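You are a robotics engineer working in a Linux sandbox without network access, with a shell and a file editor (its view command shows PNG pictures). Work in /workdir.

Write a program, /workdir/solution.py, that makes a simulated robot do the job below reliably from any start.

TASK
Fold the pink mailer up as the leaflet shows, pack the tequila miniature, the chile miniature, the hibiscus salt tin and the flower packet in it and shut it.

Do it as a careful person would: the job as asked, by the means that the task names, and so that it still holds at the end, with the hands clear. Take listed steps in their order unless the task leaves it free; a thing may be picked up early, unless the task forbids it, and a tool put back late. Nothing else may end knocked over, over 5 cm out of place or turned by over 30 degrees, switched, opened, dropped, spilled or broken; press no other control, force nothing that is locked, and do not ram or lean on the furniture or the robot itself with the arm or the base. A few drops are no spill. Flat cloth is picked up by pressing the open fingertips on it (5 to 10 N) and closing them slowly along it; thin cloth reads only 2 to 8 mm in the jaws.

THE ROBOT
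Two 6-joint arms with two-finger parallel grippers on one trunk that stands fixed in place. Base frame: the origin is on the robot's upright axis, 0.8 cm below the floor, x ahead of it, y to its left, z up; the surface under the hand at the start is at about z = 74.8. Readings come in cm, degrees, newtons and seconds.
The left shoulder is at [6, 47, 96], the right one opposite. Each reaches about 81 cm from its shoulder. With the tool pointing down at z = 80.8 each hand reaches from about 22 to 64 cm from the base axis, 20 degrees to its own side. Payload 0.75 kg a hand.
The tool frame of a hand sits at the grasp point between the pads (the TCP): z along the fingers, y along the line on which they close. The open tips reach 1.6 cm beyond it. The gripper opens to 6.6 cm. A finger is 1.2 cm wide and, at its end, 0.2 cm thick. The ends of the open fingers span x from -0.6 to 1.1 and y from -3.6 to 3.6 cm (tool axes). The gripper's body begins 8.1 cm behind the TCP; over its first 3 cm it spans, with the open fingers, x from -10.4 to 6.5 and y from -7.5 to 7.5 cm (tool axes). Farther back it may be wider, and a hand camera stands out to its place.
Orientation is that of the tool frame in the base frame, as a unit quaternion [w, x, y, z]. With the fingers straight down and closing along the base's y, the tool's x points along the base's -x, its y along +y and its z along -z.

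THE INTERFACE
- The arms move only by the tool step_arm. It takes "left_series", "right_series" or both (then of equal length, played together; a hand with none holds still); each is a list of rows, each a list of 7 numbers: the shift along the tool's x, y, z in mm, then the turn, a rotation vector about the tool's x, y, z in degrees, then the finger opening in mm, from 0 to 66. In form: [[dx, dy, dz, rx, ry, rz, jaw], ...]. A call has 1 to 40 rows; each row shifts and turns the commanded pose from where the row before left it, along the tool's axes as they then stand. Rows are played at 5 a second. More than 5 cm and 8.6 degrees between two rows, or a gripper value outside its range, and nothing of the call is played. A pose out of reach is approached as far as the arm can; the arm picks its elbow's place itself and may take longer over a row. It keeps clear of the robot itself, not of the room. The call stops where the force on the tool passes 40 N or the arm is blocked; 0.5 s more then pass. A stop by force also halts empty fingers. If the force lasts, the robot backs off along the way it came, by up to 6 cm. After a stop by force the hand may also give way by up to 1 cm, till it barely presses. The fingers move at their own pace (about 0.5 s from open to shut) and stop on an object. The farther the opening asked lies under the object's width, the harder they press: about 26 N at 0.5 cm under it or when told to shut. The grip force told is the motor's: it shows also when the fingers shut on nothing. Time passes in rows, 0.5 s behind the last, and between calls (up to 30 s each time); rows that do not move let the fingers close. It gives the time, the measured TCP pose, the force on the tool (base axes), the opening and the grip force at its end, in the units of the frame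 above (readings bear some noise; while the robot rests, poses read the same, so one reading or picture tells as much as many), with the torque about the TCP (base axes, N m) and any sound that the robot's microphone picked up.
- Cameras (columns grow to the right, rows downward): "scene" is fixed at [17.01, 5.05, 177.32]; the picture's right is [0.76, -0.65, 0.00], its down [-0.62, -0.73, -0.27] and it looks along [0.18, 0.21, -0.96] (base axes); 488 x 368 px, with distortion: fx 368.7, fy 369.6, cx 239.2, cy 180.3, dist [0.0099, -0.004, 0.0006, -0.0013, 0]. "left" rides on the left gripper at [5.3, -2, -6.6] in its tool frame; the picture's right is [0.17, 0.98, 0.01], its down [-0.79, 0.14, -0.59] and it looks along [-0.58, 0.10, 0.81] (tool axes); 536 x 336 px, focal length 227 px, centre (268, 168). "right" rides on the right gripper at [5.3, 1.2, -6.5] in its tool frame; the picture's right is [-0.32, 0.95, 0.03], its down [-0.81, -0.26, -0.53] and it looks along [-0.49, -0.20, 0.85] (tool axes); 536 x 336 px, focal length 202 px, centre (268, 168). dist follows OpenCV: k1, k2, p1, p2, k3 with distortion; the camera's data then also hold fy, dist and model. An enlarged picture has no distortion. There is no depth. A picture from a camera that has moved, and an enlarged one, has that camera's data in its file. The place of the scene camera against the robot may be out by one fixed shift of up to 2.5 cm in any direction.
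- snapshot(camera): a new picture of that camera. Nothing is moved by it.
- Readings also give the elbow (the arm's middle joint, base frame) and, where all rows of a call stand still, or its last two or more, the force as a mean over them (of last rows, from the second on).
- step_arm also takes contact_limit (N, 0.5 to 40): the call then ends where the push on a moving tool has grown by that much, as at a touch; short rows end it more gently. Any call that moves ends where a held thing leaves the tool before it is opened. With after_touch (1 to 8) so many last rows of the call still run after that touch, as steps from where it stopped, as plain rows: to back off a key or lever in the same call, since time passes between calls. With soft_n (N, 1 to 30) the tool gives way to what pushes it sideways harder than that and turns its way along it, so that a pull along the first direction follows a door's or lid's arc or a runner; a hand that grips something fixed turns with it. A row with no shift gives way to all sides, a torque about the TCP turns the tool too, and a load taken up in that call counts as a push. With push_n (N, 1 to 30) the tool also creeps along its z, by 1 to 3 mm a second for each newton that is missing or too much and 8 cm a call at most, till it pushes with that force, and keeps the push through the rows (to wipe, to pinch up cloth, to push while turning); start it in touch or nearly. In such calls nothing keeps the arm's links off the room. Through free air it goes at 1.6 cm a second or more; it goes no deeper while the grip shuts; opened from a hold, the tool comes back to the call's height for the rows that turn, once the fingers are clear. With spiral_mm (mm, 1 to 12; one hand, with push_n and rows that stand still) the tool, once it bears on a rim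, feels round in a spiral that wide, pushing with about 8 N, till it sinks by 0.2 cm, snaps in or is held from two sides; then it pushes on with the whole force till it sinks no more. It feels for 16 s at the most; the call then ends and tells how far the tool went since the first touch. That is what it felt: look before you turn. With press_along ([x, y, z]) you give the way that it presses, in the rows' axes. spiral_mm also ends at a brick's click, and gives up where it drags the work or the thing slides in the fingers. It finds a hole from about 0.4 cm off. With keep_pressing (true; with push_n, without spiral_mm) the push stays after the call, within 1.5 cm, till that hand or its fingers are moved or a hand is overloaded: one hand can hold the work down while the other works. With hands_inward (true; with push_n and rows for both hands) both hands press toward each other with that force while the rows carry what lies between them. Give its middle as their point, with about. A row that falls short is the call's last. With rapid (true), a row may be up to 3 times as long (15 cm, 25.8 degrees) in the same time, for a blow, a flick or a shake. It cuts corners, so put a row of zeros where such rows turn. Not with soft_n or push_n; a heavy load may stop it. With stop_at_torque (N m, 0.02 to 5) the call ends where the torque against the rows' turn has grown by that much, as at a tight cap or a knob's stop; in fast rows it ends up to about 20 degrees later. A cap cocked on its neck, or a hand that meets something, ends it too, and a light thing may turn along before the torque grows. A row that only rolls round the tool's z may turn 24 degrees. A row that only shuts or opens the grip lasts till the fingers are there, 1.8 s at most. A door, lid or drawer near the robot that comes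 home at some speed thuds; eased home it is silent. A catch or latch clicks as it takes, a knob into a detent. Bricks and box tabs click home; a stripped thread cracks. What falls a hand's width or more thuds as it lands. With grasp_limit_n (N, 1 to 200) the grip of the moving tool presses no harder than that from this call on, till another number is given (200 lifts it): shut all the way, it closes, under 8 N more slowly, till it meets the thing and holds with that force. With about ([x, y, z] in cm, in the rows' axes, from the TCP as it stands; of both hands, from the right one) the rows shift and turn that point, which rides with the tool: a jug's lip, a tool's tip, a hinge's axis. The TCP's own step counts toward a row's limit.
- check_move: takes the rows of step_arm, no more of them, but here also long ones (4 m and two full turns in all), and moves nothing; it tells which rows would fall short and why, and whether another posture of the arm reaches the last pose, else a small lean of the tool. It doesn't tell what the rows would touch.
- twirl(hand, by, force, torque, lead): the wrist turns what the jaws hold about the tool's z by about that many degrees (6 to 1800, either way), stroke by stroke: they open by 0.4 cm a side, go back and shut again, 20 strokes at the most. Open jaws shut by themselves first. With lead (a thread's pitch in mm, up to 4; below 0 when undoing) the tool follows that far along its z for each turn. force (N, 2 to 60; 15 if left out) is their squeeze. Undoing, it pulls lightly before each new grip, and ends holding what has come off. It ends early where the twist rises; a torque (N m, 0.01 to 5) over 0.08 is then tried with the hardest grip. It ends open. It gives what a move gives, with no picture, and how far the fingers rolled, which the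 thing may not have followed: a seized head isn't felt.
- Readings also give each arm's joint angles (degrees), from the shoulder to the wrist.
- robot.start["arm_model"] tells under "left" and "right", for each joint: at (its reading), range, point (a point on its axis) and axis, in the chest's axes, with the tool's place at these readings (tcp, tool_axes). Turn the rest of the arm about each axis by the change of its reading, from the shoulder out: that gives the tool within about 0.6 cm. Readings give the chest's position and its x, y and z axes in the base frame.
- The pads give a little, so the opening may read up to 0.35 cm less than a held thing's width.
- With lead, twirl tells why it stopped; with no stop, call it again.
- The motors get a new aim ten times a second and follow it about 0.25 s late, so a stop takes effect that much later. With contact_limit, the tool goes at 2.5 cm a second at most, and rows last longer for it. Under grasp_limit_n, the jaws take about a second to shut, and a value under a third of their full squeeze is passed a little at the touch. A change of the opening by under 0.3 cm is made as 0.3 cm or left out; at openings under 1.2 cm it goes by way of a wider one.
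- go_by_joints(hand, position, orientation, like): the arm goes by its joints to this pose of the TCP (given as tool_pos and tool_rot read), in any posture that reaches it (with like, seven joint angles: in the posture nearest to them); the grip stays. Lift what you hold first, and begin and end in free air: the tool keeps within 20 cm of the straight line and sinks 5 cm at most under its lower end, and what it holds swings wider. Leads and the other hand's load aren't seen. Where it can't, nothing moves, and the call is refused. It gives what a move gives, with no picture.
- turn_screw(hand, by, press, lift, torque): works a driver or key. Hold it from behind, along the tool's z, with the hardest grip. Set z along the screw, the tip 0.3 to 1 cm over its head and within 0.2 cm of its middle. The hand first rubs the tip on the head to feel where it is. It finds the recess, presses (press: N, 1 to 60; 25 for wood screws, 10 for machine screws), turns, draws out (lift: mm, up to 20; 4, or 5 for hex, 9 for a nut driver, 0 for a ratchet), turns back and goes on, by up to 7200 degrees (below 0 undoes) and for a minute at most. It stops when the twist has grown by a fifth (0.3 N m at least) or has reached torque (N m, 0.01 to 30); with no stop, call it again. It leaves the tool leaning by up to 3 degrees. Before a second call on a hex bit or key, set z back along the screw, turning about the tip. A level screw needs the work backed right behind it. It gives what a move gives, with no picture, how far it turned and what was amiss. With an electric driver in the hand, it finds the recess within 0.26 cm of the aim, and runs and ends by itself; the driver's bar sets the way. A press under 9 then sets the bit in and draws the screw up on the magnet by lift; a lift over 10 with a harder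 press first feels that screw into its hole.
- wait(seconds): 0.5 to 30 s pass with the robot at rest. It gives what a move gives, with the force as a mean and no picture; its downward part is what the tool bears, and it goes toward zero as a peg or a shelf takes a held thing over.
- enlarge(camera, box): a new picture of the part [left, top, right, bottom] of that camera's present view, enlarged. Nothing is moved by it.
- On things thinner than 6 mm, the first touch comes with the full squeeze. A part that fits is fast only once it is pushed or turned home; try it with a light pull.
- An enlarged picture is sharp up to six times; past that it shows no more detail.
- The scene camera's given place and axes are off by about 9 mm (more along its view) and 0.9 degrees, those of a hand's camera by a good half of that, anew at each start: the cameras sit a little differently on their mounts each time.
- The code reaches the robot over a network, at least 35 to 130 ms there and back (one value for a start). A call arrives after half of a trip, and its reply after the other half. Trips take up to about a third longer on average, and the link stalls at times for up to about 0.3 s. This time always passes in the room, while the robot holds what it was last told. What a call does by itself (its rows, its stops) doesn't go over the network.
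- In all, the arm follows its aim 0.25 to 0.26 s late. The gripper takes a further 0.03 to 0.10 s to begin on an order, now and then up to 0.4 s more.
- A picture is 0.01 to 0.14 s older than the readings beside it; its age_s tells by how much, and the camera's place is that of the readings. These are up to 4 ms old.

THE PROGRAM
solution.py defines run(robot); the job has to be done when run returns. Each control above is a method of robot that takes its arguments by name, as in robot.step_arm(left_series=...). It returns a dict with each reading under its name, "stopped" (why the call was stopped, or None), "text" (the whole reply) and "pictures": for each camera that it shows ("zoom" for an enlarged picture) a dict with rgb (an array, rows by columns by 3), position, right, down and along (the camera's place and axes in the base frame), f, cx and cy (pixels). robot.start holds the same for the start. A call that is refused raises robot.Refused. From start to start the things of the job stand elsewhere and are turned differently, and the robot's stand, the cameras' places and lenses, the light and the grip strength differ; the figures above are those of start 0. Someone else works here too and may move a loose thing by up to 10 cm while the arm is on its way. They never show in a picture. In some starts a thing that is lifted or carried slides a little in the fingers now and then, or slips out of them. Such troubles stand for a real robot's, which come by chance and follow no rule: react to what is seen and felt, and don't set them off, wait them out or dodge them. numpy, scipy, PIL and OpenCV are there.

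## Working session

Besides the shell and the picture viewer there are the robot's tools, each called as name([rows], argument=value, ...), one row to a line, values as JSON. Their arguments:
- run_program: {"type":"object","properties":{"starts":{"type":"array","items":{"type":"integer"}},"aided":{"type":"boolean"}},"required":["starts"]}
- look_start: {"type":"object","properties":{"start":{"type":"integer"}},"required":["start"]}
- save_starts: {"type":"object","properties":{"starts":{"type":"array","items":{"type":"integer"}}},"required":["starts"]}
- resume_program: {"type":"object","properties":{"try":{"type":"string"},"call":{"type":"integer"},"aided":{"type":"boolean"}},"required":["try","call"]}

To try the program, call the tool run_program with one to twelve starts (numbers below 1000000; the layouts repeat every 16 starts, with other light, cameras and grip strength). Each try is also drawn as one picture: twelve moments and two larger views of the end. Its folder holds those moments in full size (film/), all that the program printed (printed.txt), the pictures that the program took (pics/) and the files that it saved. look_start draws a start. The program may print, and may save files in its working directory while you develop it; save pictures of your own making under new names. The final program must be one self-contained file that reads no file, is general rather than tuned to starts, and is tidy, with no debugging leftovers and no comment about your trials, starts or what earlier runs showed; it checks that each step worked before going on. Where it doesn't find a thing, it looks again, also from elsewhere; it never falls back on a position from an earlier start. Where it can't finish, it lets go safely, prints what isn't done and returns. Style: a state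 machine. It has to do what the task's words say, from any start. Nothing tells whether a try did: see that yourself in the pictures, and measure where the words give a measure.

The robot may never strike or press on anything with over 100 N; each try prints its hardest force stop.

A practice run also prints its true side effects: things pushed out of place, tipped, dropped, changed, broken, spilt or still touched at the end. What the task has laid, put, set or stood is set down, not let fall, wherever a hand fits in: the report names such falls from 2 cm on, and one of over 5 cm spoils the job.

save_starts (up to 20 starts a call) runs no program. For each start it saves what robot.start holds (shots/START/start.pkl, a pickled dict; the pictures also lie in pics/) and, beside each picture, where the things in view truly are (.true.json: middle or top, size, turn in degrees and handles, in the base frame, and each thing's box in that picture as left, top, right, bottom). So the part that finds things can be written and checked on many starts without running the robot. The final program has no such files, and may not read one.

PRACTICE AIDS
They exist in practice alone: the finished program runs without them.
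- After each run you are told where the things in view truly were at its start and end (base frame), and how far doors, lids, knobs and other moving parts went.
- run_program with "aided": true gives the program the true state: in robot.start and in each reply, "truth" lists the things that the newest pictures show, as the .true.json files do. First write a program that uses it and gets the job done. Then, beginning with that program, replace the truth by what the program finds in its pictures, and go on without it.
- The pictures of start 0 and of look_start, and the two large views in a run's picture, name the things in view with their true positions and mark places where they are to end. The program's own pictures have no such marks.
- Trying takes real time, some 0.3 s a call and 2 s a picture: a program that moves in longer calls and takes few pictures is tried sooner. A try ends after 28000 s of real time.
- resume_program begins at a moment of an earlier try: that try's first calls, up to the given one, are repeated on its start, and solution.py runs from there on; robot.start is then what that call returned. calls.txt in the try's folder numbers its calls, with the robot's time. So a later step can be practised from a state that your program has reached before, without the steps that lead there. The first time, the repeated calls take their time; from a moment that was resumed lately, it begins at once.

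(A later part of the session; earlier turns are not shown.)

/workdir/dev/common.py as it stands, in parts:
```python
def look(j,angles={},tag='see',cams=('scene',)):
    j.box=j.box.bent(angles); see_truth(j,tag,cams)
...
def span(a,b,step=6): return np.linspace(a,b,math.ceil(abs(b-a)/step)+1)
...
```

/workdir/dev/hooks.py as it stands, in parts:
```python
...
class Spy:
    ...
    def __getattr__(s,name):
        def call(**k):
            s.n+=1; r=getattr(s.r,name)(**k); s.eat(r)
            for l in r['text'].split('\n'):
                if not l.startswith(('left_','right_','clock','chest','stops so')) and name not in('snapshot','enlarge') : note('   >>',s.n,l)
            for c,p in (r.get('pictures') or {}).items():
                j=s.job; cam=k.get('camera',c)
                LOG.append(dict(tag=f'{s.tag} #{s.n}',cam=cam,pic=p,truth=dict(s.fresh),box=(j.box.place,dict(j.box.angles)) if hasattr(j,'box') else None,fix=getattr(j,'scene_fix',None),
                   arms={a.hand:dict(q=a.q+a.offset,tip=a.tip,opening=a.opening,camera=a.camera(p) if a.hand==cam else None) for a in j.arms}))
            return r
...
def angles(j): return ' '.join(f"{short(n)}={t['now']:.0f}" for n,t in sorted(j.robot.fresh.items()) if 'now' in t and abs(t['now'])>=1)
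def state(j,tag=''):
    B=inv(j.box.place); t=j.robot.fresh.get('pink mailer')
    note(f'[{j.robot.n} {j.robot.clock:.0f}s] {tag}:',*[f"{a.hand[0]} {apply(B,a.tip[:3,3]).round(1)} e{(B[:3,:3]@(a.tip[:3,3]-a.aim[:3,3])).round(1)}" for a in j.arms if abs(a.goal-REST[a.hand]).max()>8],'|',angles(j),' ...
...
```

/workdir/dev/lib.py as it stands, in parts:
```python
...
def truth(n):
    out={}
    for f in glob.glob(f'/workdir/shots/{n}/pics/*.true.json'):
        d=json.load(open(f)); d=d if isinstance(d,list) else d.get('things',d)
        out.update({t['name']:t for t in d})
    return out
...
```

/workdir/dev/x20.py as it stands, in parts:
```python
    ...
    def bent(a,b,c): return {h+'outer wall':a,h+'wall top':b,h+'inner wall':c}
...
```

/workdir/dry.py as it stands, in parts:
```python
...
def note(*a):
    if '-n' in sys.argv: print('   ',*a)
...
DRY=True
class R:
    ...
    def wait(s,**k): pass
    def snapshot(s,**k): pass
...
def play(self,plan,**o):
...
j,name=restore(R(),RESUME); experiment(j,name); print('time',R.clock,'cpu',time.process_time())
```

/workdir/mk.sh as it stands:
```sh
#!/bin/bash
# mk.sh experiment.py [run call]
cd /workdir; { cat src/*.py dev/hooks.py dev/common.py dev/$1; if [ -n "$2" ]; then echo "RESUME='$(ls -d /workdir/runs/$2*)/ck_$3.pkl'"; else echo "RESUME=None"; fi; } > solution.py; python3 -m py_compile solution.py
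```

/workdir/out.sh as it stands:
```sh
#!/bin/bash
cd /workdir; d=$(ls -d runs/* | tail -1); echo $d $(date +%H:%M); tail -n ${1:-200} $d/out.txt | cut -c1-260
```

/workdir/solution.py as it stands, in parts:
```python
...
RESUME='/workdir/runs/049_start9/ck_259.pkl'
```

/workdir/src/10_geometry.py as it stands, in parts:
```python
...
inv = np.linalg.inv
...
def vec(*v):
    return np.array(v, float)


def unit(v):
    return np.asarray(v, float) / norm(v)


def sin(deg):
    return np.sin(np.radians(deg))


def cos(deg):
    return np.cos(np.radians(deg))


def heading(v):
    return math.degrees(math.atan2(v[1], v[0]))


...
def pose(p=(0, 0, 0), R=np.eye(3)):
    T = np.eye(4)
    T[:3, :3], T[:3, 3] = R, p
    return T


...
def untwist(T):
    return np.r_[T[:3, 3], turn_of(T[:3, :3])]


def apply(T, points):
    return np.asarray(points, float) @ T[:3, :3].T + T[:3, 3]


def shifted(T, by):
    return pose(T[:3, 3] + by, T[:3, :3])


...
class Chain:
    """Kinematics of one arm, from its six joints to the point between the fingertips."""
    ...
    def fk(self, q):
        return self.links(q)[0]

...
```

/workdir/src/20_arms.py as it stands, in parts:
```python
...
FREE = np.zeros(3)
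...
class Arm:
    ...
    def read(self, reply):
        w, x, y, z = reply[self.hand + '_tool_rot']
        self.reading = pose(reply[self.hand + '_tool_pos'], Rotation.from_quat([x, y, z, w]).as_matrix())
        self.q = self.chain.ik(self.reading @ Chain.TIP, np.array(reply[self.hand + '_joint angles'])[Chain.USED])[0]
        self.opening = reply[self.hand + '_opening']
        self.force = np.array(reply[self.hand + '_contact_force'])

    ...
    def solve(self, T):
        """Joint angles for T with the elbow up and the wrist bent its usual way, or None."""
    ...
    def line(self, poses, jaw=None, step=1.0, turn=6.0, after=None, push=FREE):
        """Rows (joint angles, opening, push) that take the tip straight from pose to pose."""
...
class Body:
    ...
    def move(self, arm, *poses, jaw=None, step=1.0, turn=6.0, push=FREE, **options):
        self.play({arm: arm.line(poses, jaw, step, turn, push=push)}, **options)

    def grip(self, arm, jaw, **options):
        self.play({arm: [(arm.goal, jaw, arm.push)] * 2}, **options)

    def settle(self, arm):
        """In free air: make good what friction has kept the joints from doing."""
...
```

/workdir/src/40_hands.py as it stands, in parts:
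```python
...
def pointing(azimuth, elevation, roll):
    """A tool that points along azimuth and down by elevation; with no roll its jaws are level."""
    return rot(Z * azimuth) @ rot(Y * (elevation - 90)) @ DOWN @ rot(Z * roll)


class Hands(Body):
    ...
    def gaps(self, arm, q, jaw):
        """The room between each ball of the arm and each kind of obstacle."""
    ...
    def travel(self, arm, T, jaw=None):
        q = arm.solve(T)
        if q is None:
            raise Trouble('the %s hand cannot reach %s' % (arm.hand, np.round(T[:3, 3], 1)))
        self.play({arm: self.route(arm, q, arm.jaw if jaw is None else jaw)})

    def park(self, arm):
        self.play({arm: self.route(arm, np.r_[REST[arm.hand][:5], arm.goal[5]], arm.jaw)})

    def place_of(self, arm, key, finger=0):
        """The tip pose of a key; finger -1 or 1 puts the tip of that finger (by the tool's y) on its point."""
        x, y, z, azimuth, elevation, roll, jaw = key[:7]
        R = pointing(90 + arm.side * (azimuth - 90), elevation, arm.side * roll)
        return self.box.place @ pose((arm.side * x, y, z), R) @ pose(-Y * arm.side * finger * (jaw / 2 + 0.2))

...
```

```bash
cd /workdir && ./out.sh 50 | cut -c1-220; ./sheet.py last 5,-9: 4 400
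```

```text
runs/050_start9 04:02
   >> 324 left joints allow a turn about the tool's z of: [30.0, -310.0]
[326 555s] 50: l [-16.6  -2.    8.6] e[-0.2 -0.3  0.1] r [ 9.8 -1.3  2.9] e[ 0.7  0.4 -0.1] | FW=89 LFE=85 LIW=7 LOW=45 LWT=15 RBE=90 RFE=90 RIW=98 ROW=90 RWT=82 | [34.2, 8.5, 74.4] -90.0 0
   >> 327 left joints allow a turn about the tool's z of: [60.0, -280.0]
   >> 328 left joints allow a turn about the tool's z of: [70.0, -270.0]
   >> 329 left joints allow a turn about the tool's z of: [50.0, -290.0]
   >> 330 left joints allow a turn about the tool's z of: [40.0, -310.0]
   >> 331 left joints allow a turn about the tool's z of: [40.0, -310.0]
=== roll2 at call 331, 564s, cpu 1
   >> 332 left joints allow a turn about the tool's z of: [40.0, -310.0]
[334 567s] 245: l [-8.6 -1.3  2.7] e[0.2 0.2 0.7] r [ 9.5 -1.5  2.8] e[ 0.6  0.3 -0.2] | FW=89 LFE=90 LIW=48 LOW=90 LWT=100 RBE=90 RFE=90 RIW=98 ROW=90 RWT=82 | [34.2, 8.6, 74.4] -90.0 0
   open 3.04 [ 1.9 -3.1  4.3]
   >> 335 left joints allow a turn about the tool's z of: [40.0, -310.0]
   >> 336 left joints allow a turn about the tool's z of: [40.0, -310.0]
[338 570s] pinch 2.3: l [-9.  -1.4  2.7] e[0.5 0.1 0.4] r [ 9.5 -1.5  2.8] e[ 0.6  0.3 -0.2] | FW=89 LFE=90 LIW=68 LOW=89 LWT=94 RBE=90 RFE=90 RIW=99 ROW=90 RWT=82 | [34.2, 8.6, 74.4] -90.0 0
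   open 1.91 [ 4.2 -7.9 -0.3]
   >> 339 left joints allow a turn about the tool's z of: [40.0, -310.0]
   >> 340 left joints allow a turn about the tool's z of: [40.0, -310.0]
   >> 341 left joints allow a turn about the tool's z of: [30.0, -310.0]
   >> 342 left joints allow a turn about the tool's z of: [30.0, -310.0]
[344 574s] pinch 2.6: l [-9.2 -1.6  2.9] e[ 0.4 -0.1  0.3] r [ 9.4 -1.5  2.9] e[ 0.4  0.3 -0.1] | FW=89 LFE=90 LIW=78 LOW=89 LWT=87 RBE=90 RFE=90 RIW=98 ROW=90 RWT=83 | [34.2, 8.8, 74.6] -90.0 1
   open 1.83 [ 4.9 -8.5 -3.4]
   >> 345 left joints allow a turn about the tool's z of: [30.0, -310.0]
   >> 346 left joints allow a turn about the tool's z of: [40.0, -310.0]
   >> 347 left joints allow a turn about the tool's z of: [30.0, -310.0]
   >> 348 left joints allow a turn about the tool's z of: [30.0, -310.0]
[350 579s] pinch 2.9: l [-9.5 -1.6  3. ] e[ 0.  -0.1  0.1] r [ 9.6 -1.6  2.9] e[ 0.4  0.2 -0.1] | FW=88 LFE=90 LIW=105 LOW=90 LWT=76 RBE=90 RFE=90 RIW=97 ROW=90 RWT=83 | [34.2, 8.9, 74.7] -91.0 2
   open 0.86 [ 3.7 -5.9 -4.3]
   >> 351 left joints allow a turn about the tool's z of: [30.0, -310.0]
   >> 352 left joints allow a turn about the tool's z of: [30.0, -310.0]
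[354 582s] done: l [-9.9 -1.8  7.8] e[-0.4 -0.3 -0.2] r [ 9.7 -1.5  2.9] e[ 0.4  0.2 -0.1] | FW=88 LFE=90 LIW=100 LOW=90 LWT=79 RBE=90 RFE=90 RIW=98 ROW=90 RWT=82 | [34.1, 8.8, 74.4] -91.0 0
   open 3.04 [-1.5  0.  -4.3]
   >> 355 left joints allow a turn about the tool's z of: [30.0, -310.0]
   >> 356 left joints allow a turn about the tool's z of: [30.0, -310.0]
   >> 357 left joints allow a turn about the tool's z of: [30.0, -310.0]
   >> 358 left joints allow a turn about the tool's z of: [30.0, -310.0]
   >> 359 left joints allow a turn about the tool's z of: [30.0, -310.0]
   >> 359 heard: click, click
[361 587s] 8N: l [-9.7 -1.7  6.2] e[-0.4 -0.2  0.1] r [ 9.6 -1.4  2.8] e[ 0.4  0.2 -0.2] | FW=89 LFE=90 LIW=98 LOW=90 LWT=81 RBE=90 RFE=90 RIW=98 ROW=90 RWT=82 | [34.1, 8.8, 74.4] -91.0 0
   >> 362 left joints allow a turn about the tool's z of: [30.0, -310.0]
[364 588s] 15N: l [-9.7 -1.7  6.2] e[-0.4 -0.2  0.1] r [ 9.6 -1.4  2.8] e[ 0.4  0.2 -0.2] | FW=89 LFE=90 LIW=98 LOW=90 LWT=81 RBE=90 RFE=90 RIW=98 ROW=90 RWT=82 | [34.1, 8.8, 74.4] -91.0 0
   >> 365 left joints allow a turn about the tool's z of: [30.0, -310.0]
[367 589s] seated: l [-9.8 -1.8  7.8] e[-0.5 -0.3 -0.2] r [ 9.6 -1.5  2.8] e[ 0.4  0.2 -0.2] | FW=89 LFE=90 LIW=98 LOW=90 LWT=81 RBE=90 RFE=90 RIW=98 ROW=90 RWT=82 | [34.1, 8.8, 74.4] -91.0 0
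True
   >> 368 right joints allow a turn about the tool's z of: [290.0, -50.0]
   >> 369 right joints allow a turn about the tool's z of: [290.0, -50.0]
   >> 370 right joints allow a turn about the tool's z of: [290.0, -50.0]
   >> 371 left joints allow a turn about the tool's z of: [30.0, -310.0]
   >> 372 right joints allow a turn about the tool's z of: [290.0, -50.0]
[375 600s] parked: l [-34.7  -1.1  30.5] e[ 0.1 -0.3 -0.1] r [31.9 -8.9 33.7] e[0.3 0.1 0.4] | LBE=90 LFE=90 LIW=98 LOW=90 LWT=81 RFE=90 RIW=97 ROW=90 RWT=82 TF=-1 | [34.2, 8.8, 74.4] -91.0 0
=== pack at call 375, 600s, cpu 2
/workdir/runs/050_start9 39
```

View /workdir/v/a.png

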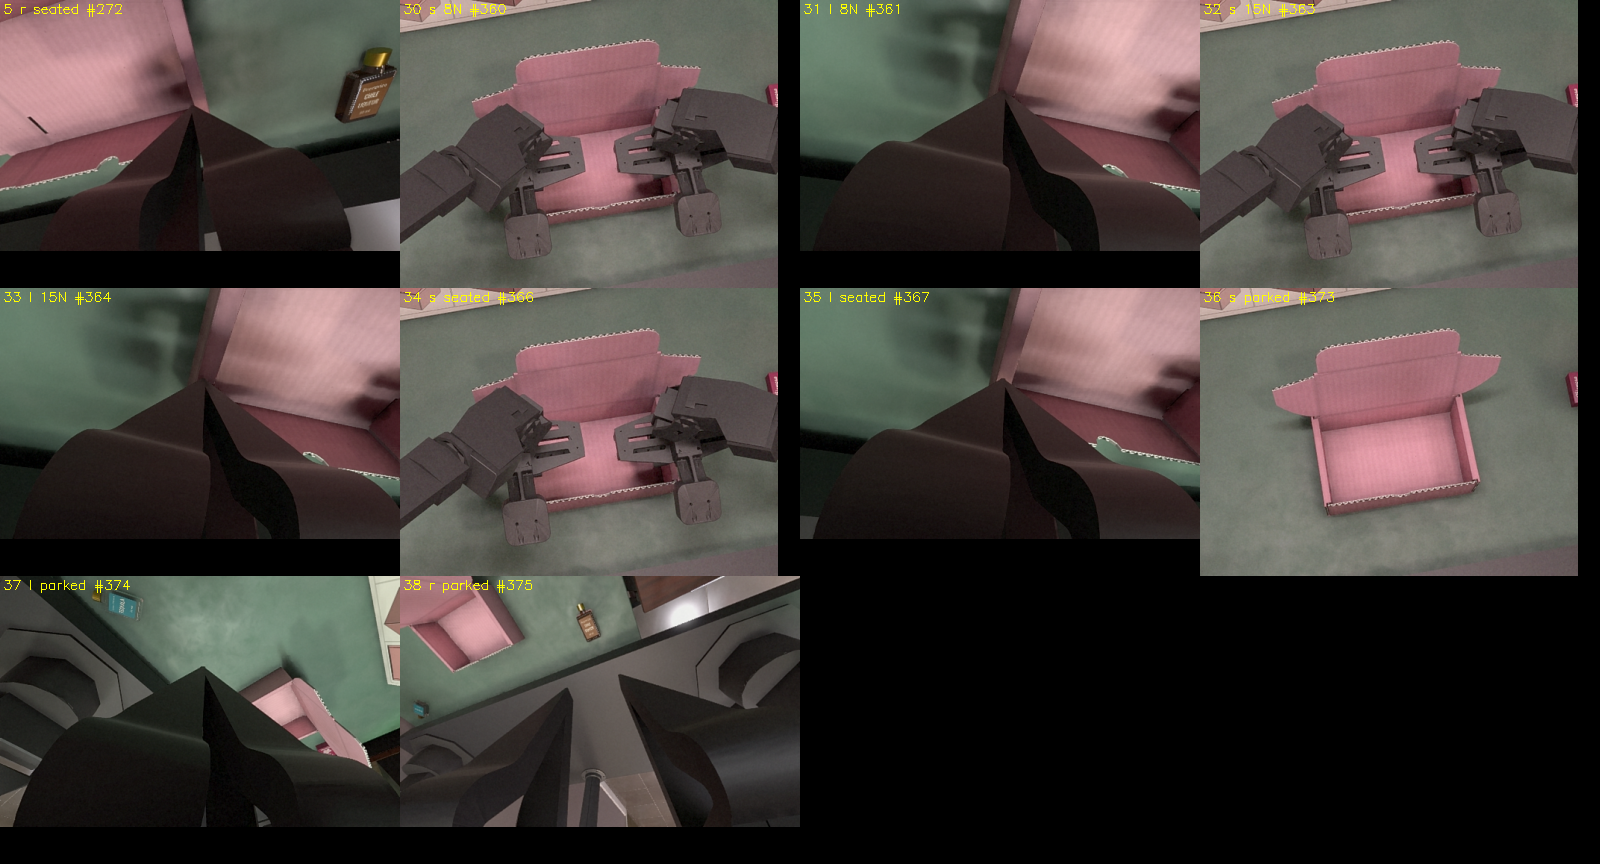

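```bash
cd /workdir; sed -i "s/if not l.startswith(('left_','right_','clock'/if not l.startswith(('left','right','clock'/" dev/hooks.py; grep -v "joints allow" runs/050_start9/out.txt | head -32 | cut -c1-220
```

```text
   >> 264 heard: click, click
[266 461s] 8N: l [-7.4  6.1  4.3] e[-0.2  0.2  0.1] r [ 9.2 -1.6  6.1] e[-0.1 -0.1  0. ] | BW=89 LID=-6 RBE=90 RFE=90 RIW=99 ROW=90 RWT=81 | [33.9, 9.3, 74.4] -90.0 0
[269 462s] 15N: l [-7.4  6.1  4.3] e[-0.2  0.2  0.1] r [ 9.2 -1.6  6.1] e[-0.1 -0.1  0. ] | BW=89 LID=-6 RBE=90 RFE=90 RIW=98 ROW=90 RWT=81 | [33.9, 9.3, 74.4] -90.0 0
[272 464s] seated: l [-7.4  6.   4.3] e[-0.1  0.1  0.1] r [ 9.3 -1.8  7.7] e[ 0.  -0.3 -0.3] | BW=89 LLW=-1 LID=-6 RBE=90 RFE=90 RIW=98 ROW=90 RWT=81 | [33.9, 9.2, 74.4] -90.0 0
True
clamp 0.86
[284 476s] free: l [-18.9   6.   10.2] e[0.1 0.1 0.2] r [ 9.6 -1.5  2.9] e[ 0.1  0.  -0.1] | BW=90 FW=88 RBE=90 RFE=90 RIW=99 ROW=90 RWT=82 | [33.9, 9.2, 74.4] -90.0 0
[287 483s] front ear: l [-13.   -2.1   3.3] e[-0.   0.4  0.3] r [ 9.6 -1.5  2.9] e[ 0.1  0.  -0.1] | FW=89 LFE=57 RBE=90 RFE=90 RIW=99 ROW=90 RWT=82 | [33.9, 9.1, 74.4] -90.0 0
[290 491s] back ear: l [-13.    2.6   3.1] e[0.  0.1 0.1] r [ 9.6 -1.5  2.9] e[ 0.1  0.  -0.1] | LBE=60 LFE=57 RBE=90 RFE=90 RIW=99 ROW=90 RWT=82 | [33.9, 9.1, 74.4] -90.0 0
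[293 494s] both: l [-7.3  0.1  3.4] e[ 0.  -0.1  0.4] r [ 9.6 -1.5  2.9] e[ 0.1  0.  -0.1] | BW=90 LBE=138 LFE=138 RBE=90 RFE=90 RIW=99 ROW=90 RWT=82 | [33.9, 9.1, 74.4] -90.0 0
[297 512s] ears: l [-14.    0.2   3.2] e[0.  0.  0.2] r [ 9.6 -1.5  2.8] e[ 0.1  0.  -0.2] | FW=89 LBE=82 LFE=82 RBE=90 RFE=90 RIW=99 ROW=90 RWT=82 | [33.9, 9.1, 74.4] -90.0 0
=== side2 at call 297, 512s, cpu 1
  land [-0.4  -0.02]
  land [-0.41 -0.14]
  edge [ 0.01 -0.21]
  seat [ 0.04 -0.23]
  up [5.16 8.89] -0.93
[309 530s] scooped: l [-22.3   0.    3.8] e[0.2 0.  0.5] r [ 9.8 -1.5  2.9] e[ 0.3  0.1 -0.1] | BW=90 FW=89 LIW=-2 LWT=2 RBE=90 RFE=90 RIW=99 ROW=90 RWT=82 | [33.9, 8.9, 74.4] -90.0 0
edge at [22.7  -0.    0.14]
  land [-0.35 -0.03]
  land [-0.37 -0.18]
  edge [ 0.01 -0.25]
  seat [ 0.01 -0.25]
  up [4.94 9.01] -0.71
[322 545s] scooped: l [-22.4  -0.1   3.8] e[ 0.1 -0.1  0.6] r [ 9.7 -1.4  2.9] e[ 0.5  0.2 -0.1] | FW=89 LOW=9 LWT=6 RBE=90 RFE=90 RIW=98 ROW=90 RWT=82 | [33.9, 8.7, 74.4] -90.0 0
edge at [22.38  0.    2.61]
[326 555s] 50: l [-16.6  -2.    8.6] e[-0.2 -0.3  0.1] r [ 9.8 -1.3  2.9] e[ 0.7  0.4 -0.1] | FW=89 LFE=85 LIW=7 LOW=45 LWT=15 RBE=90 RFE=90 RIW=98 ROW=90 RWT=82 | [34.2, 8.5, 74.4] -90.0 0
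=== roll2 at call 331, 564s, cpu 1
[334 567s] 245: l [-8.6 -1.3  2.7] e[0.2 0.2 0.7] r [ 9.5 -1.5  2.8] e[ 0.6  0.3 -0.2] | FW=89 LFE=90 LIW=48 LOW=90 LWT=100 RBE=90 RFE=90 RIW=98 ROW=90 RWT=82 | [34.2, 8.6, 74.4] -90.0 0
   open 3.04 [ 1.9 -3.1  4.3]
[338 570s] pinch 2.3: l [-9.  -1.4  2.7] e[0.5 0.1 0.4] r [ 9.5 -1.5  2.8] e[ 0.6  0.3 -0.2] | FW=89 LFE=90 LIW=68 LOW=89 LWT=94 RBE=90 RFE=90 RIW=99 ROW=90 RWT=82 | [34.2, 8.6, 74.4] -90.0 0
   open 1.91 [ 4.2 -7.9 -0.3]
```

```bash
cd /workdir && cat > dev/x21.py <<'E'
def pack(j,name,x,z,force):
    if DRY: t=TRUTH[name]
    else: j.robot.snapshot(camera='scene'); t=j.robot.truth[name]
    p=apply(j.bridge,(*t['centre'][:2],0)); yaw=t['yaw']+heading(j.bridge[:3,0])+90*(t['size'][0]<t['size'][1]); w=min(t['size'][:2])
    A=j.left if p[1]>j.box.place[1,3] else j.right
    P=j.place_of(A,(x,.3,z+.5,90,80,180,0)); qp=A.solve(P)
    Gs=[pose((*p[:2],j.table+.5),pointing(a,80,180)) for a in (yaw,yaw+180)]
    G=min((G for G in Gs if A.solve(G) is not None),key=lambda G:abs(A.solve(G)-qp).max())
    j.travel(A,shifted(G,3.5*Z),6.6); j.settle(A); j.move(A,G); j.grip(A,0,grasp_limit_n=force); w=A.opening if not DRY else w; note(name,w)
    j.move(A,shifted(G,8.5*Z)); j.travel(A,shifted(P,(8.5-z)*Z)); j.move(A,shifted(P,Z)); j.settle(A); j.move(A,shifted(P,-.1*Z),step=.3); j.grip(A,w+.7,grasp_limit_n=200); j.look(tag=name,cams=(A.hand,'scene'))
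    j.move(A,shifted(P,-(9-z)*P[:3,2])); j.park(A)
def s_pack(j):
    global TRUTH
    if DRY:
        TRUTH={}
        for e in pickle.load(open(os.path.dirname(RESUME)+'/log.pkl','rb')): TRUTH.update(e['truth'])
    else: j.look(cams=('scene','left','right'))
    pack(j,'chile miniature',3.1,0,12); pack(j,'tequila miniature',3.1,0,12); pack(j,'hibiscus salt tin',3.1,1.8,8); pack(j,'flower packet',3.1,1.8,5)
    j.look(tag='packed',cams=('scene','right')); return 'wings'
def on_panel(j,A,name,angles,point,z,x):
    m=vec(A.side,1,1); z,x=unit(m*z),unit(m*x)
    return j.box.bent(angles).frames[name]@pose(m*point,np.c_[x,np.cross(z,x),z])
def s_wings(j):
    def W(A,lid,w,back=0): return on_panel(j,A,A.hand+' lid wing',{'lid':lid,A.hand+' lid wing':w},(12.5,19.4+back,-.15),-Y,X)
    lid=j.box.angles['lid']; C=('scene','left','right')
    for A in j.arms: j.travel(A,W(A,lid,0,5),4)
    j.play({A:A.line([W(A,lid,0)]) for A in j.arms}); j.play({A:[(A.goal,0,FREE)]*2 for A in j.arms}); j.look(tag='pinched',cams=C); note([A.opening for A in j.arms])
    def go(path,tag):
        rows={A:[] for A in j.arms}
        for l,w in path:
            for A in j.arms: rows[A]=A.line([W(A,l,w)],0,3,8,rows[A],-1.5*Z)
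        j.box=j.box.bent({'lid':l,'left lid wing':w,'right lid wing':w}); j.play(rows); j.look(tag=tag,cams=C); note([A.opening for A in j.arms])
    go([(lid+(10-lid)*w/96,w) for w in span(0,48)],'48'); go([(lid+(10-lid)*w/96,w) for w in span(48,96)],'96')
    go([(l,96) for l in span(10,30,4)],'l30'); go([(l,96) for l in span(30,50,4)],'l50')
    j.robot.wait(seconds=5); j.play({A:[(A.goal,1.3,FREE)]*2 for A in j.arms}); j.play({A:A.line([W(A,50,90),W(A,50,88,4),shifted(W(A,50,88,5),j.box.place[:3,0]*A.side*6)]) for A in j.arms}); j.look(tag='released',cams=C)
    return 'tuck'
E
./mk.sh x21.py 050 375; ./dry.py
```

```text
pack:869 travel r n=12 [  61   17  125  -16   34 -107]
pack:869 move r n=4 [  61   23  126  -19   28 -103] trunk:brkt -0.2@3
pack:869 grip r n=2 [  61   23  126  -19   28 -103] trunk:brkt -0.2@0
pack:870 move r n=9 [  61    9  123  -13   43 -110] trunk:brkt 0.7@0
pack:870 travel r n=12 [  64   56   40   -9   80 -113]
pack:870 move r n=8 [  64   61   45  -10   70 -112]
pack:870 move r n=4 [  64   62   45  -10   69 -111]
pack:870 grip r n=2 [  64   62   45  -10   69 -111]
pack:871 move r n=10 [  66   53   44   -9   78 -112]
pack:871 park r n=15 [  52  -15  100    0   88 -112]
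pack:869 travel l n=14 [  2  -1 154 -15  34 -42] trunk:fing 0.4@13
pack:869 move l n=4 [  2   9 154 -21  24 -35] trunk:fing 0.1@3
pack:869 grip l n=2 [  2   9 154 -21  24 -35] trunk:rail 0.8@0
pack:870 move l n=9 [  2 -13 151 -11  49 -47]
pack:870 travel l n=20 [  55   25   97  -10   52 -120]
pack:870 move l n=8 [  55   34   99  -12   42 -118]
pack:870 move l n=4 [  55   35   99  -13   40 -117]
pack:870 grip l n=2 [  55   35   99  -13   40 -117]
pack:871 move l n=10 [  56   23   99  -10   52 -119]
pack:871 park l n=17 [   8  -15  105    0   88 -119]
pack:869 travel l n=17 [ -2  25 111  -1  55  -4]
pack:869 move l n=4 [ -2  30 111  -1  49  -4]
pack:869 grip l n=2 [ -2  30 111  -1  49  -4]
pack:870 move l n=9 [ -2  19 109  -1  63  -5]
pack:870 travel l n=29 [  55   25   97  -10   52 -120]
pack:870 move l n=6 [  55   31   99  -12   44 -118]
pack:870 move l n=4 [  55   33   99  -12   42 -118]
pack:870 grip l n=2 [  55   33   99  -12   42 -118]
pack:871 move l n=8 [  56   24   99  -10   52 -119]
pack:871 park l n=17 [   8  -15  105    0   88 -119]
pack:869 travel r n=13 [ 41  34  94  -8  60 -41] mailer:brkt 0.2@12
pack:869 move r n=4 [ 41  38  94  -9  55 -40] mailer:brkt 0.2@3
pack:869 grip r n=2 [ 41  38  94  -9  55 -40] mailer:brkt 0.2@0
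pack:870 move r n=9 [ 41  29  92  -8  67 -42] mailer:brkt 0.2@0
pack:870 travel r n=21 [  64   56   40   -9   80 -113] elbow 34
pack:870 move r n=6 [  64   59   44  -10   72 -112]
pack:870 move r n=4 [  64   60   45  -10   71 -112]
pack:870 grip r n=2 [  64   60   45  -10   71 -112]
pack:871 move r n=8 [  66   54   44   -9   79 -112]
pack:871 park r n=15 [  52  -15  100    0   88 -112]
== wings
s_wings:886 travel l n=11 [ 35  24  79   3  82 -57]
s_wings:886 travel r n=11 [ 48  55  24   5 105 -40] hand:brkt -0.6@10 elbow 24
s_wings:887 s_wings l n=5 [ 35  26  86   3  73 -57] hand:brkt -0.5@0 mailer:brkt 0.5@4
s_wings:887 s_wings r n=5 [ 49  51  41   5  92 -40] hand:brkt -0.6@4 mailer:brkt 0.5@4 elbow 29
s_wings:887 s_wings l n=2 [ 35  26  86   3  73 -57] hand:brkt -0.6@0 mailer:brkt 0.5@0
s_wings:887 s_wings r n=2 [ 49  51  41   5  92 -40] hand:brkt -0.6@0 mailer:brkt 0.5@0
s_wings:893 go l n=9 [41 18 98 -1 62 -1] hand:brkt -0.6@0 mailer:fing 0.6@4
s_wings:893 go r n=9 [55 42 58 -1 79 14] mailer:fing 0.6@4
s_wings:893 go l n=9 [ 49  16 103  -9  55  58] mailer:fing -0.5@1
s_wings:893 go r n=9 [61 42 59 -9 74 70] hand:rail 0.9@8 mailer:fing -0.5@1
s_wings:894 go l n=6 [ 60  13 119 -41  40  95] hand:rail 0.9@0 mailer:fing -1.3@0
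s_wings:894 go r n=6 [ 70  37  77 -33  60  92] hand:rail 0.9@5 mailer:fing -1.3@0
s_wings:894 go l n=6 [ 71  20 128 -81  46 143] hand:rail 0.9@0 mailer:fing -1.3@0
s_wings:894 go r n=6 [ 78  42  85 -60  59 120] hand:rail 0.9@5 mailer:fing -1.3@0
s_wings:895 s_wings l n=2 [ 71  20 128 -81  46 143] hand:rail 0.9@0 mailer:rail 0.2@0
s_wings:895 s_wings r n=2 [ 78  42  85 -60  59 120] hand:rail 0.9@0 mailer:rail 0.2@0
s_wings:895 s_wings l n=13 [ 74   5 143 -78  48 136] mailer:fing 0.6@0
s_wings:895 s_wings r n=13 [ 81  27 105 -61  59 119] mailer:fing 0.6@0
== tuck
time 130.0 cpu 1.80280223
```

```bash
cd /workdir && python3 - <<'E'
s=open('dev/x21.py').read()
s=s.replace("key=lambda G:abs(A.solve(G)-qp).max())","key=lambda G:-min(g.min() for k,g in j.gaps(A,A.solve(G),6.6).items() if k!='table'))")
s=s.replace("(12.5,19.4+back,-.15),-Y,X)","(12.3,19.2,-.15),(-sin(12),-cos(12),0),(cos(12),-sin(12),0))@pose(-back*Z)")
open('dev/x21.py','w').write(s)
E
./mk.sh x21.py 050 375; ./dry.py -q
```

```text
pack:870 travel r n=31 [  64   56   40   -9   80 -113] elbow 34
pack:869 travel l n=14 [  2  -1 154 -15  34 -42] trunk:fing 0.4@13
pack:869 move l n=4 [  2   9 154 -21  24 -35] trunk:fing 0.1@3
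pack:869 grip l n=2 [  2   9 154 -21  24 -35] trunk:rail 0.8@0
pack:870 travel r n=48 [  64   56   40   -9   80 -113] elbow 34
== wings
s_wings:893 go l n=9 [ 54  14 110 -25  47  74] mailer:fing 0.9@1
s_wings:893 go r n=9 [ 65  40  67 -22  68  79] hand:rail 0.5@8 mailer:fing 0.9@1
s_wings:894 go l n=6 [ 65  15 123 -63  43 119] hand:rail 0.5@0 mailer:fing -1.3@2
s_wings:894 go r n=6 [ 74  39  80 -48  60 106] hand:rail 0.5@5 mailer:fing -1.3@2
s_wings:894 go l n=6 [ 75  27 128 -90  58 156] hand:rail 0.5@0 mailer:fing -1.3@2
s_wings:894 go r n=6 [ 81  46  85 -71  67 130] hand:rail 0.5@5 mailer:fing -1.3@2
s_wings:895 s_wings l n=2 [ 75  27 128 -90  58 156] hand:rail 0.5@0
s_wings:895 s_wings r n=2 [ 81  46  85 -71  67 130] hand:rail 0.5@0
s_wings:895 s_wings l n=13 [ 80  15 145 -90  60 156] trunk:cam 0.0@12
s_wings:895 s_wings r n=13 [ 85  33 106 -73  66 133] trunk:cam -0.2@12
== tuck
time 146.00000000000003 cpu 2.1000478
```

```bash
cd /workdir && python3 - <<'E'
s=open('dev/x21.py').read()
s=s.replace("96","94").replace("span(30,50,4)","span(30,46,4)").replace("[W(A,50,90),W(A,50,88,4),shifted(W(A,50,88,5),j.box.place[:3,0]*A.side*6)]","[W(A,46,90),W(A,46,88,3.5),shifted(W(A,46,88,3.5),j.box.place[:3,0]*A.side*8+3*Z)]")
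open('dev/x21.py','w').write(s)
E
./mk.sh x21.py 050 375; ./dry.py -q | tail -4
```

```text
s_wings:895 s_wings l n=2 [ 73  23 128 -87  54 149] hand:rail 1.0@0
s_wings:895 s_wings r n=2 [ 79  44  85 -68  64 125] hand:rail 1.0@0
== tuck
time 146.00000000000003 cpu 2.176435259
```

resume_program(try="050_start9", call=375, aided=true)

```text
start 9: the program ran to its end; ended at 757 s after 95 calls; force stops 0; side effects: kit box right dust is still touched; picture: runs/051_start9/film.png
truly, at the start (base frame, cm): pink mailer middle [31.8, 16.8, 74.4], turned -39.0 degrees; tequila miniature middle [22.1, 50.1, 75.2], turned 34.0 degrees; pink mailer inside top [32.1, 17.1, 74.5], turned -39.0 degrees; chile miniature middle [27.6, -9.7, 75.2], turned -47.0 degrees; hibiscus salt tin middle [40.2, 48.9, 75.1], turned 177.0 degrees; flower packet middle [42.7, -13.9, 75.2], turned -4.0 degrees; pink mailer front wall middle [26.2, 9.8, 74.4], turned to 0.0 degrees (shut 90.0, open 0.0); pink mailer right front ear middle [35.7, 2.3, 74.4], turned to -0.0 degrees (shut 90.0, open 0.0); pink mailer right outer wall middle [41.9, 8.7, 74.4], turned to -0.0 degrees (shut 90.0, open 0.0); pink mailer right wall top middle [44.5, 6.6, 74.4], turned to 0.0 degrees (shut 90.0, open 0.0); pink mailer left front ear middle [16.8, 17.5, 74.4], turned to -0.0 degrees (shut 90.0, open 0.0); pink mailer right inner wall middle [47.1, 4.5, 74.4], turned to 0.0 degrees (shut 90.0, open 0.0); pink mailer left lid wing middle [34.5, 37.5, 74.4], turned to 0.0 degrees (shut 90.0, open 0.0); pink mailer left back ear middle [27.9, 31.2, 74.4], turned to 0.0 degrees (shut 90.0, open 0.0); pink mailer left outer wall middle [21.8, 24.8, 74.4], turned to -0.0 degrees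 (shut 90.0, open 0.0); pink mailer back wall middle [37.4, 23.7, 74.4], turned to -0.0 degrees (shut 90.0, open 0.0)
truly, at the end (base frame, cm): pink mailer middle [49.6, 3.9, 75.8], turned 167.0 degrees; tequila miniature middle [22.1, 50.1, 75.2], turned 34.0 degrees; pink mailer inside top [49.5, 3.5, 75.9], turned 167.0 degrees; chile miniature middle [46.2, 4.7, 76.4], turned -11.0 degrees; hibiscus salt tin middle [40.2, 48.9, 75.1], turned 177.0 degrees; flower packet middle [45.8, 5.0, 78.2], turned 170.0 degrees; pink mailer right lid wing middle [36.4, 2.2, 86.0], turned to 21.3 degrees (shut 90.0, open 0.0); pink mailer right wall top middle [39.6, 6.3, 80.5], turned to 81.9 degrees (shut 90.0, open 0.0); pink mailer lid middle [46.7, -1.1, 87.5], turned to 2.8 degrees (shut 90.0, open 0.0); pink mailer right outer wall middle [39.7, 6.2, 77.4], turned to 89.6 degrees (shut 90.0, open 0.0); pink mailer right inner wall middle [40.3, 6.1, 77.6], turned to 97.3 degrees (shut 90.0, open 0.0); pink mailer tuck flap middle [45.6, -0.4, 95.8], turned to -1.2 degrees (shut 90.0, open 0.0); pink mailer front wall middle [50.5, 9.7, 78.7], turned to 89.4 degrees (shut 90.0, open 0.0); pink mailer back wall middle [47.8, -1.8, 78.8], turned to 90.5 degrees (shut 90.0, open 0.0); pink mailer left wall top middle [57.9, 1.9, 83.2], turned to 80.7 degrees (shut 90.0, open 0.0); pink mailer left front ear middle [59.1, 5.0, 80.0], turned to 89.5 degrees (shut 90.0, open 0.0)
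truly, parts that move: pink mailer front wall turns from 90 (shut) to 0 (open) degrees: 0 at the start, 0 to 89.4 on the way, 89.4 at the end; pink mailer right front ear turns from 90 (shut) to 0 (open) degrees: -0 at the start, -0 to 89.9 on the way, 89.5 at the end; pink mailer right outer wall turns from 90 (shut) to 0 (open) degrees: -0 at the start, -0 to 90.4 on the way, 89.6 at the end; pink mailer right wall top turns from 90 (shut) to 0 (open) degrees: 0 at the start, 0 to 83.4 on the way, 81.9 at the end; pink mailer left front ear turns from 90 (shut) to 0 (open) degrees: -0 at the start, -0.5 to 137.5 on the way, 89.5 at the end; pink mailer right inner wall turns from 90 (shut) to 0 (open) degrees: 0 at the start, 0 to 100.1 on the way, 97.3 at the end; pink mailer left lid wing turns from 90 (shut) to 0 (open) degrees: 0 at the start, -1.2 to 0 on the way, -0.9 at the end; pink mailer left back ear turns from 90 (shut) to 0 (open) degrees: 0 at the start, -0.7 to 137.7 on the way, 89.5 at the end
```

```bash
cd /workdir && ./out.sh 50 | cut -c1-240; ./sheet.py last 3,5,7,9,11,13,16,19,22,25,27,28 4 400
```

```text
runs/051_start9 04:23
[378 600s] see: l [-34.7  -1.   30.5] e[ 0.1 -0.3 -0.1] r [31.8 -9.1 33.7] e[0.3 0.1 0.4] | LBE=90 LFE=90 LIW=98 LOW=90 LWT=81 RFE=90 RIW=97 ROW=90 RWT=82 TF=-1 | [34.2, 8.8, 74.4] -91.0 0
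chile miniature 3.82
[393 627s] chile miniature: l [-34.7  -1.   30.5] e[ 0.1 -0.3 -0.1] r [3.3 0.3 0.2] e[ 0.2 -0.  -0.2] | BW=89 FW=89 LIW=98 LOW=90 LWT=81 LID=-5 RBE=90 RIW=97 ROW=90 RWT=82 | [34.2, 8.8, 74.4] -91.0 0
tequila miniature 0.0
[412 659s] tequila miniature: l [-3.5  0.2  3.7] e[-0.3 -0.1  3.3] r [31.8 -9.5 33.6] e[ 0.2 -0.2  0.3] | BW=89 FW=89 LIW=98 LOW=90 LWT=81 LID=-5 RIW=97 ROW=90 RWT=82 | [34.2, 8.8, 74.4] -91.0 0
hibiscus salt tin 0.0
[431 694s] hibiscus salt tin: l [-3.5  0.4  5.6] e[-0.4  0.1  3.4] r [31.8 -9.5 33.6] e[ 0.2 -0.2  0.3] | BW=89 FW=89 LIW=98 LOW=90 LWT=81 LID=-5 RIW=97 ROW=90 RWT=82 | [34.2, 8.8, 74.4] -91.0 0
flower packet 4.45
[451 736s] flower packet: l [-34.6  -0.8  34.2] e[0.3 0.  3.7] r [3.2 0.3 2.2] e[ 0.1 -0.  -0. ] | BW=89 FW=89 LIW=98 LOW=90 LWT=81 LID=-5 RBE=90 RIW=97 ROW=90 RWT=82 | [34.2, 8.8, 74.4] -91.0 0
[455 742s] packed: l [-34.6  -0.8  34.2] e[0.3 0.  3.7] r [31.8 -9.3 33.6] e[ 0.3 -0.   0.3] | LFE=90 LIW=98 LOW=90 LWT=81 RBE=90 RIW=97 ROW=90 RWT=82 TF=-1 | [34.2, 8.8, 74.4] -91.0 0
=== wings at call 455, 742s, cpu 2
[462 751s] pinched: l [-12.4   6.8  16.9] e[-0.1  0.1  3.8] r [12.2  6.7 13. ] e[-0.1 -0.  -0.1] | BW=89 LBE=90 LWT=81 LID=-5 RBE=90 RFE=90 RIW=97 ROW=90 RWT=82 TF=-1 | [34.2, 8.8, 74.4] -91.0 0
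[0.0, 0.2]
[466 754s] 48: l [-11.3   3.   16.4] e[-0.2 -0.1  3.3] r [11.1  3.  13. ] e[ 0.  -0.1 -0. ] | LFE=90 LIW=98 LWT=81 LID=2 RFE=90 RIW=97 RLW=16 ROW=90 RWT=82 TF=-1 | [39.3, 10.5, 74.5] -122.0 1
[0.0, 0.2]
[470 757s] 94: l [-8.6  1.2 15.5] e[-0.2 -0.1  3. ] r [ 8.5  0.8 12.6] e[ 0.1 -0.5  0.1] | BW=90 FW=89 LFE=90 LWT=81 LID=3 RIW=97 RLW=21 ROW=90 RWT=82 TF=-1 | [49.6, 3.9, 75.8] 167.0 8
[0.0, 0.2]
Traceback (most recent call last):
  File "solution.py", line 799, in run
    robot.job=j; experiment(j,name)
                 ~~~~~~~~~~^^^^^^^^
  File "solution.py", line 859, in experiment
    name=globals()['s_'+name](j); keep(j,name)
  File "solution.py", line 894, in s_wings
    go([(l,94) for l in span(10,30,4)],'l30'); go([(l,94) for l in span(30,46,4)],'l50')
    ~~^^^^^^^^^^^^^^^^^^^^^^^^^^^^^^^^^^^^^^^
  File "solution.py", line 891, in go
    for A in j.arms: rows[A]=A.line([W(A,l,w)],0,3,8,rows[A],-1.5*Z)
                             ~~~~~~^^^^^^^^^^^^^^^^^^^^^^^^^^^^^^^^^
  File "solution.py", line 219, in line
    raise Trouble('the %s hand cannot reach %s' % (self.hand, np.round(S[:3, 3], 1)))
<run_path>.Trouble: the left hand cannot reach [55.3  4.  86.8]

/workdir/runs/051_start9 26
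```

View /workdir/v/a.png

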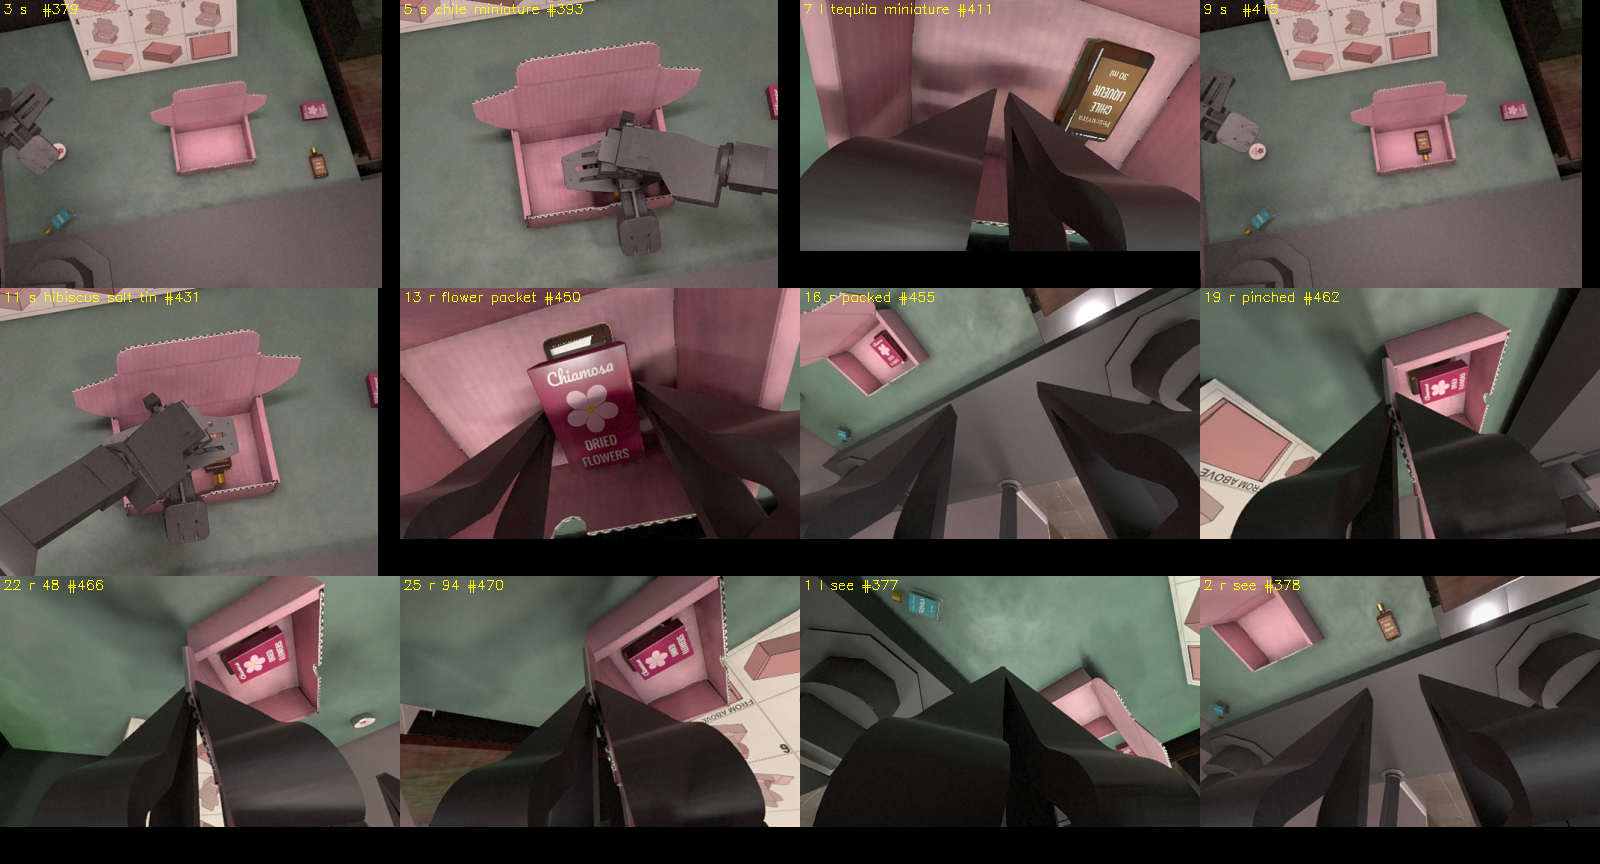

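```bash
cd /workdir; sed -n '1,3p' runs/051_start9/calls.txt | cut -c1-200; grep -E "^ *(39[5-9]|40[0-5])\b" runs/051_start9/calls.txt | cut -c1-250; python3 - <<'E'
import pickle,numpy as np
np.set_printoptions(precision=1,suppress=True,linewidth=200)
M=pickle.load(open('/workdir/runs/051_start9/mot.pkl','rb'))
for m in M:
    l=m[0]
    if 395<=l['n']<=405: print(l['n'],l['q'],l['cmd'],l['force'])
E
```

```text
1 2.8 s step_arm
2 2.8 s snapshot
3 8.8 s step_arm
395 633.6 s step_arm
396 633.6 s snapshot
397 637.1 s step_arm
398 637.9 s step_arm
399 638.7 s step_arm
400 639.4 s step_arm
401 640.2 s step_arm
402 645.2 s step_arm
403 647.5 s step_arm
404 652.2 s step_arm
405 654.4 s step_arm
395 [   8.4  -15.3  105.4   -1.9   90.4 -137.6] [   8.1  -15.7  105.1   -2.    90.2 -137.4] [ 0.1 -2.5 -4.2]
397 [  2.4  -2.4 153.6 -16.   37.  -46. ] [  1.8  -0.7 154.3 -17.1  35.7 -44.7] [ 2.9 -0.6  4.8]
398 [  2.2  -2.2 153.5 -15.8  36.9 -46.3] [  1.8  -0.4 154.3 -17.3  35.6 -44.5] [ 2.2 -0.9  4.9]
399 [  2.2  -2.2 153.5 -15.8  36.9 -46.3] [  2.   -0.4 154.4 -17.3  35.6 -44.5] [ 2.7 -1.8  4.8]
400 [  2.2  -2.  153.5 -15.8  36.6 -46.2] [  2.1  -0.4 154.4 -17.3  35.6 -44.5] [ 2.8 -1.5  4.2]
401 [  2.2  -2.  153.5 -15.8  36.6 -46.2] [  2.1   9.7 155.  -23.4  25.4 -37.6] [ 2.9 -1.2  4.3]
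402 [  2.2  -1.8 153.7 -16.5  36.8 -45.1] [  2.1   9.7 155.  -23.4  25.4 -37.6] [ 1.5  0.3 -1.2]
403 [  1.9 -20.5 147.7 -11.1  61.1 -52.8] [  2.1 -13.7 151.  -12.6  50.7 -50.3] [-0.4  1.1 -4.5]
404 [  55.    21.6   94.7  -12.1   60.7 -124.6] [  55.    25.2   97.6  -12.5   54.2 -123.3] [ 0.7 -1.1  2.9]
405 [  54.9   29.    98.9  -13.9   49.1 -121.8] [  55.    33.8   99.9  -14.5   43.5 -120.4] [-0.1 -1.8  3.1]
```

```bash
cd /workdir && cat > dev/x22.py <<'E'
def s_pack(j):
    A=j.left; j.robot.snapshot(camera='scene'); t=j.robot.truth['tequila miniature']
    p=apply(j.bridge,(*t['centre'][:2],0)); yaw=t['yaw']+heading(j.bridge[:3,0])+90*(t['size'][0]<t['size'][1]); note(p,yaw)
    def ask(Ts):
        at=A.told; rows=[]
        for T in Ts:
            q=A.solve(T)
            if q is None: return 'no ik'
            S=A.chain.fk(q-A.offset)@inv(Chain.TIP); s=untwist(inv(at)@S); at=S; rows.append([float(v) for v in (*s[:3]*10,*s[3:],66)])
        return j.robot.r.check_move(left_series=rows)
    j.travel(A,pose((30,48,j.table+12),pointing(0,90,0)),6.6)
    r=ask([pose((*p[:2],j.table+z),pointing(yaw,80,180)) for z in (12,8,6,4,3,2,1,.5)]); note({k:v for k,v in r.items() if k!='pictures'})
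    for az,el,roll in ((yaw,90,180),(yaw,100,180),(yaw,110,180),(yaw+180,80,180),(yaw+180,90,180)):
        r=ask([pose((*p[:2],j.table+z),pointing(az,el,roll)) for z in (12,8,6,4,3,2,1,.5)]); note(az,el,roll,r if r=='no ik' else r['text'])
    for y in (47,35,20):
      for az in (0,-90):
        xs=np.arange(32,17,-1.)
        r=ask([pose((x,y,j.table+.5),pointing(az,90,0)) for x in xs]); note('y',y,'az',az,r if r=='no ik' else r['text'][:200])
    G=pose((*p[:2],j.table+.5),pointing(yaw,80,180)); j.heard=''; j.travel(A,shifted(G,8*Z)); j.heard=''; j.move(A,G); note(j.heard); state(j)
    return 'x'
E
./mk.sh x22.py 050 375
```

```text
(no output)
```

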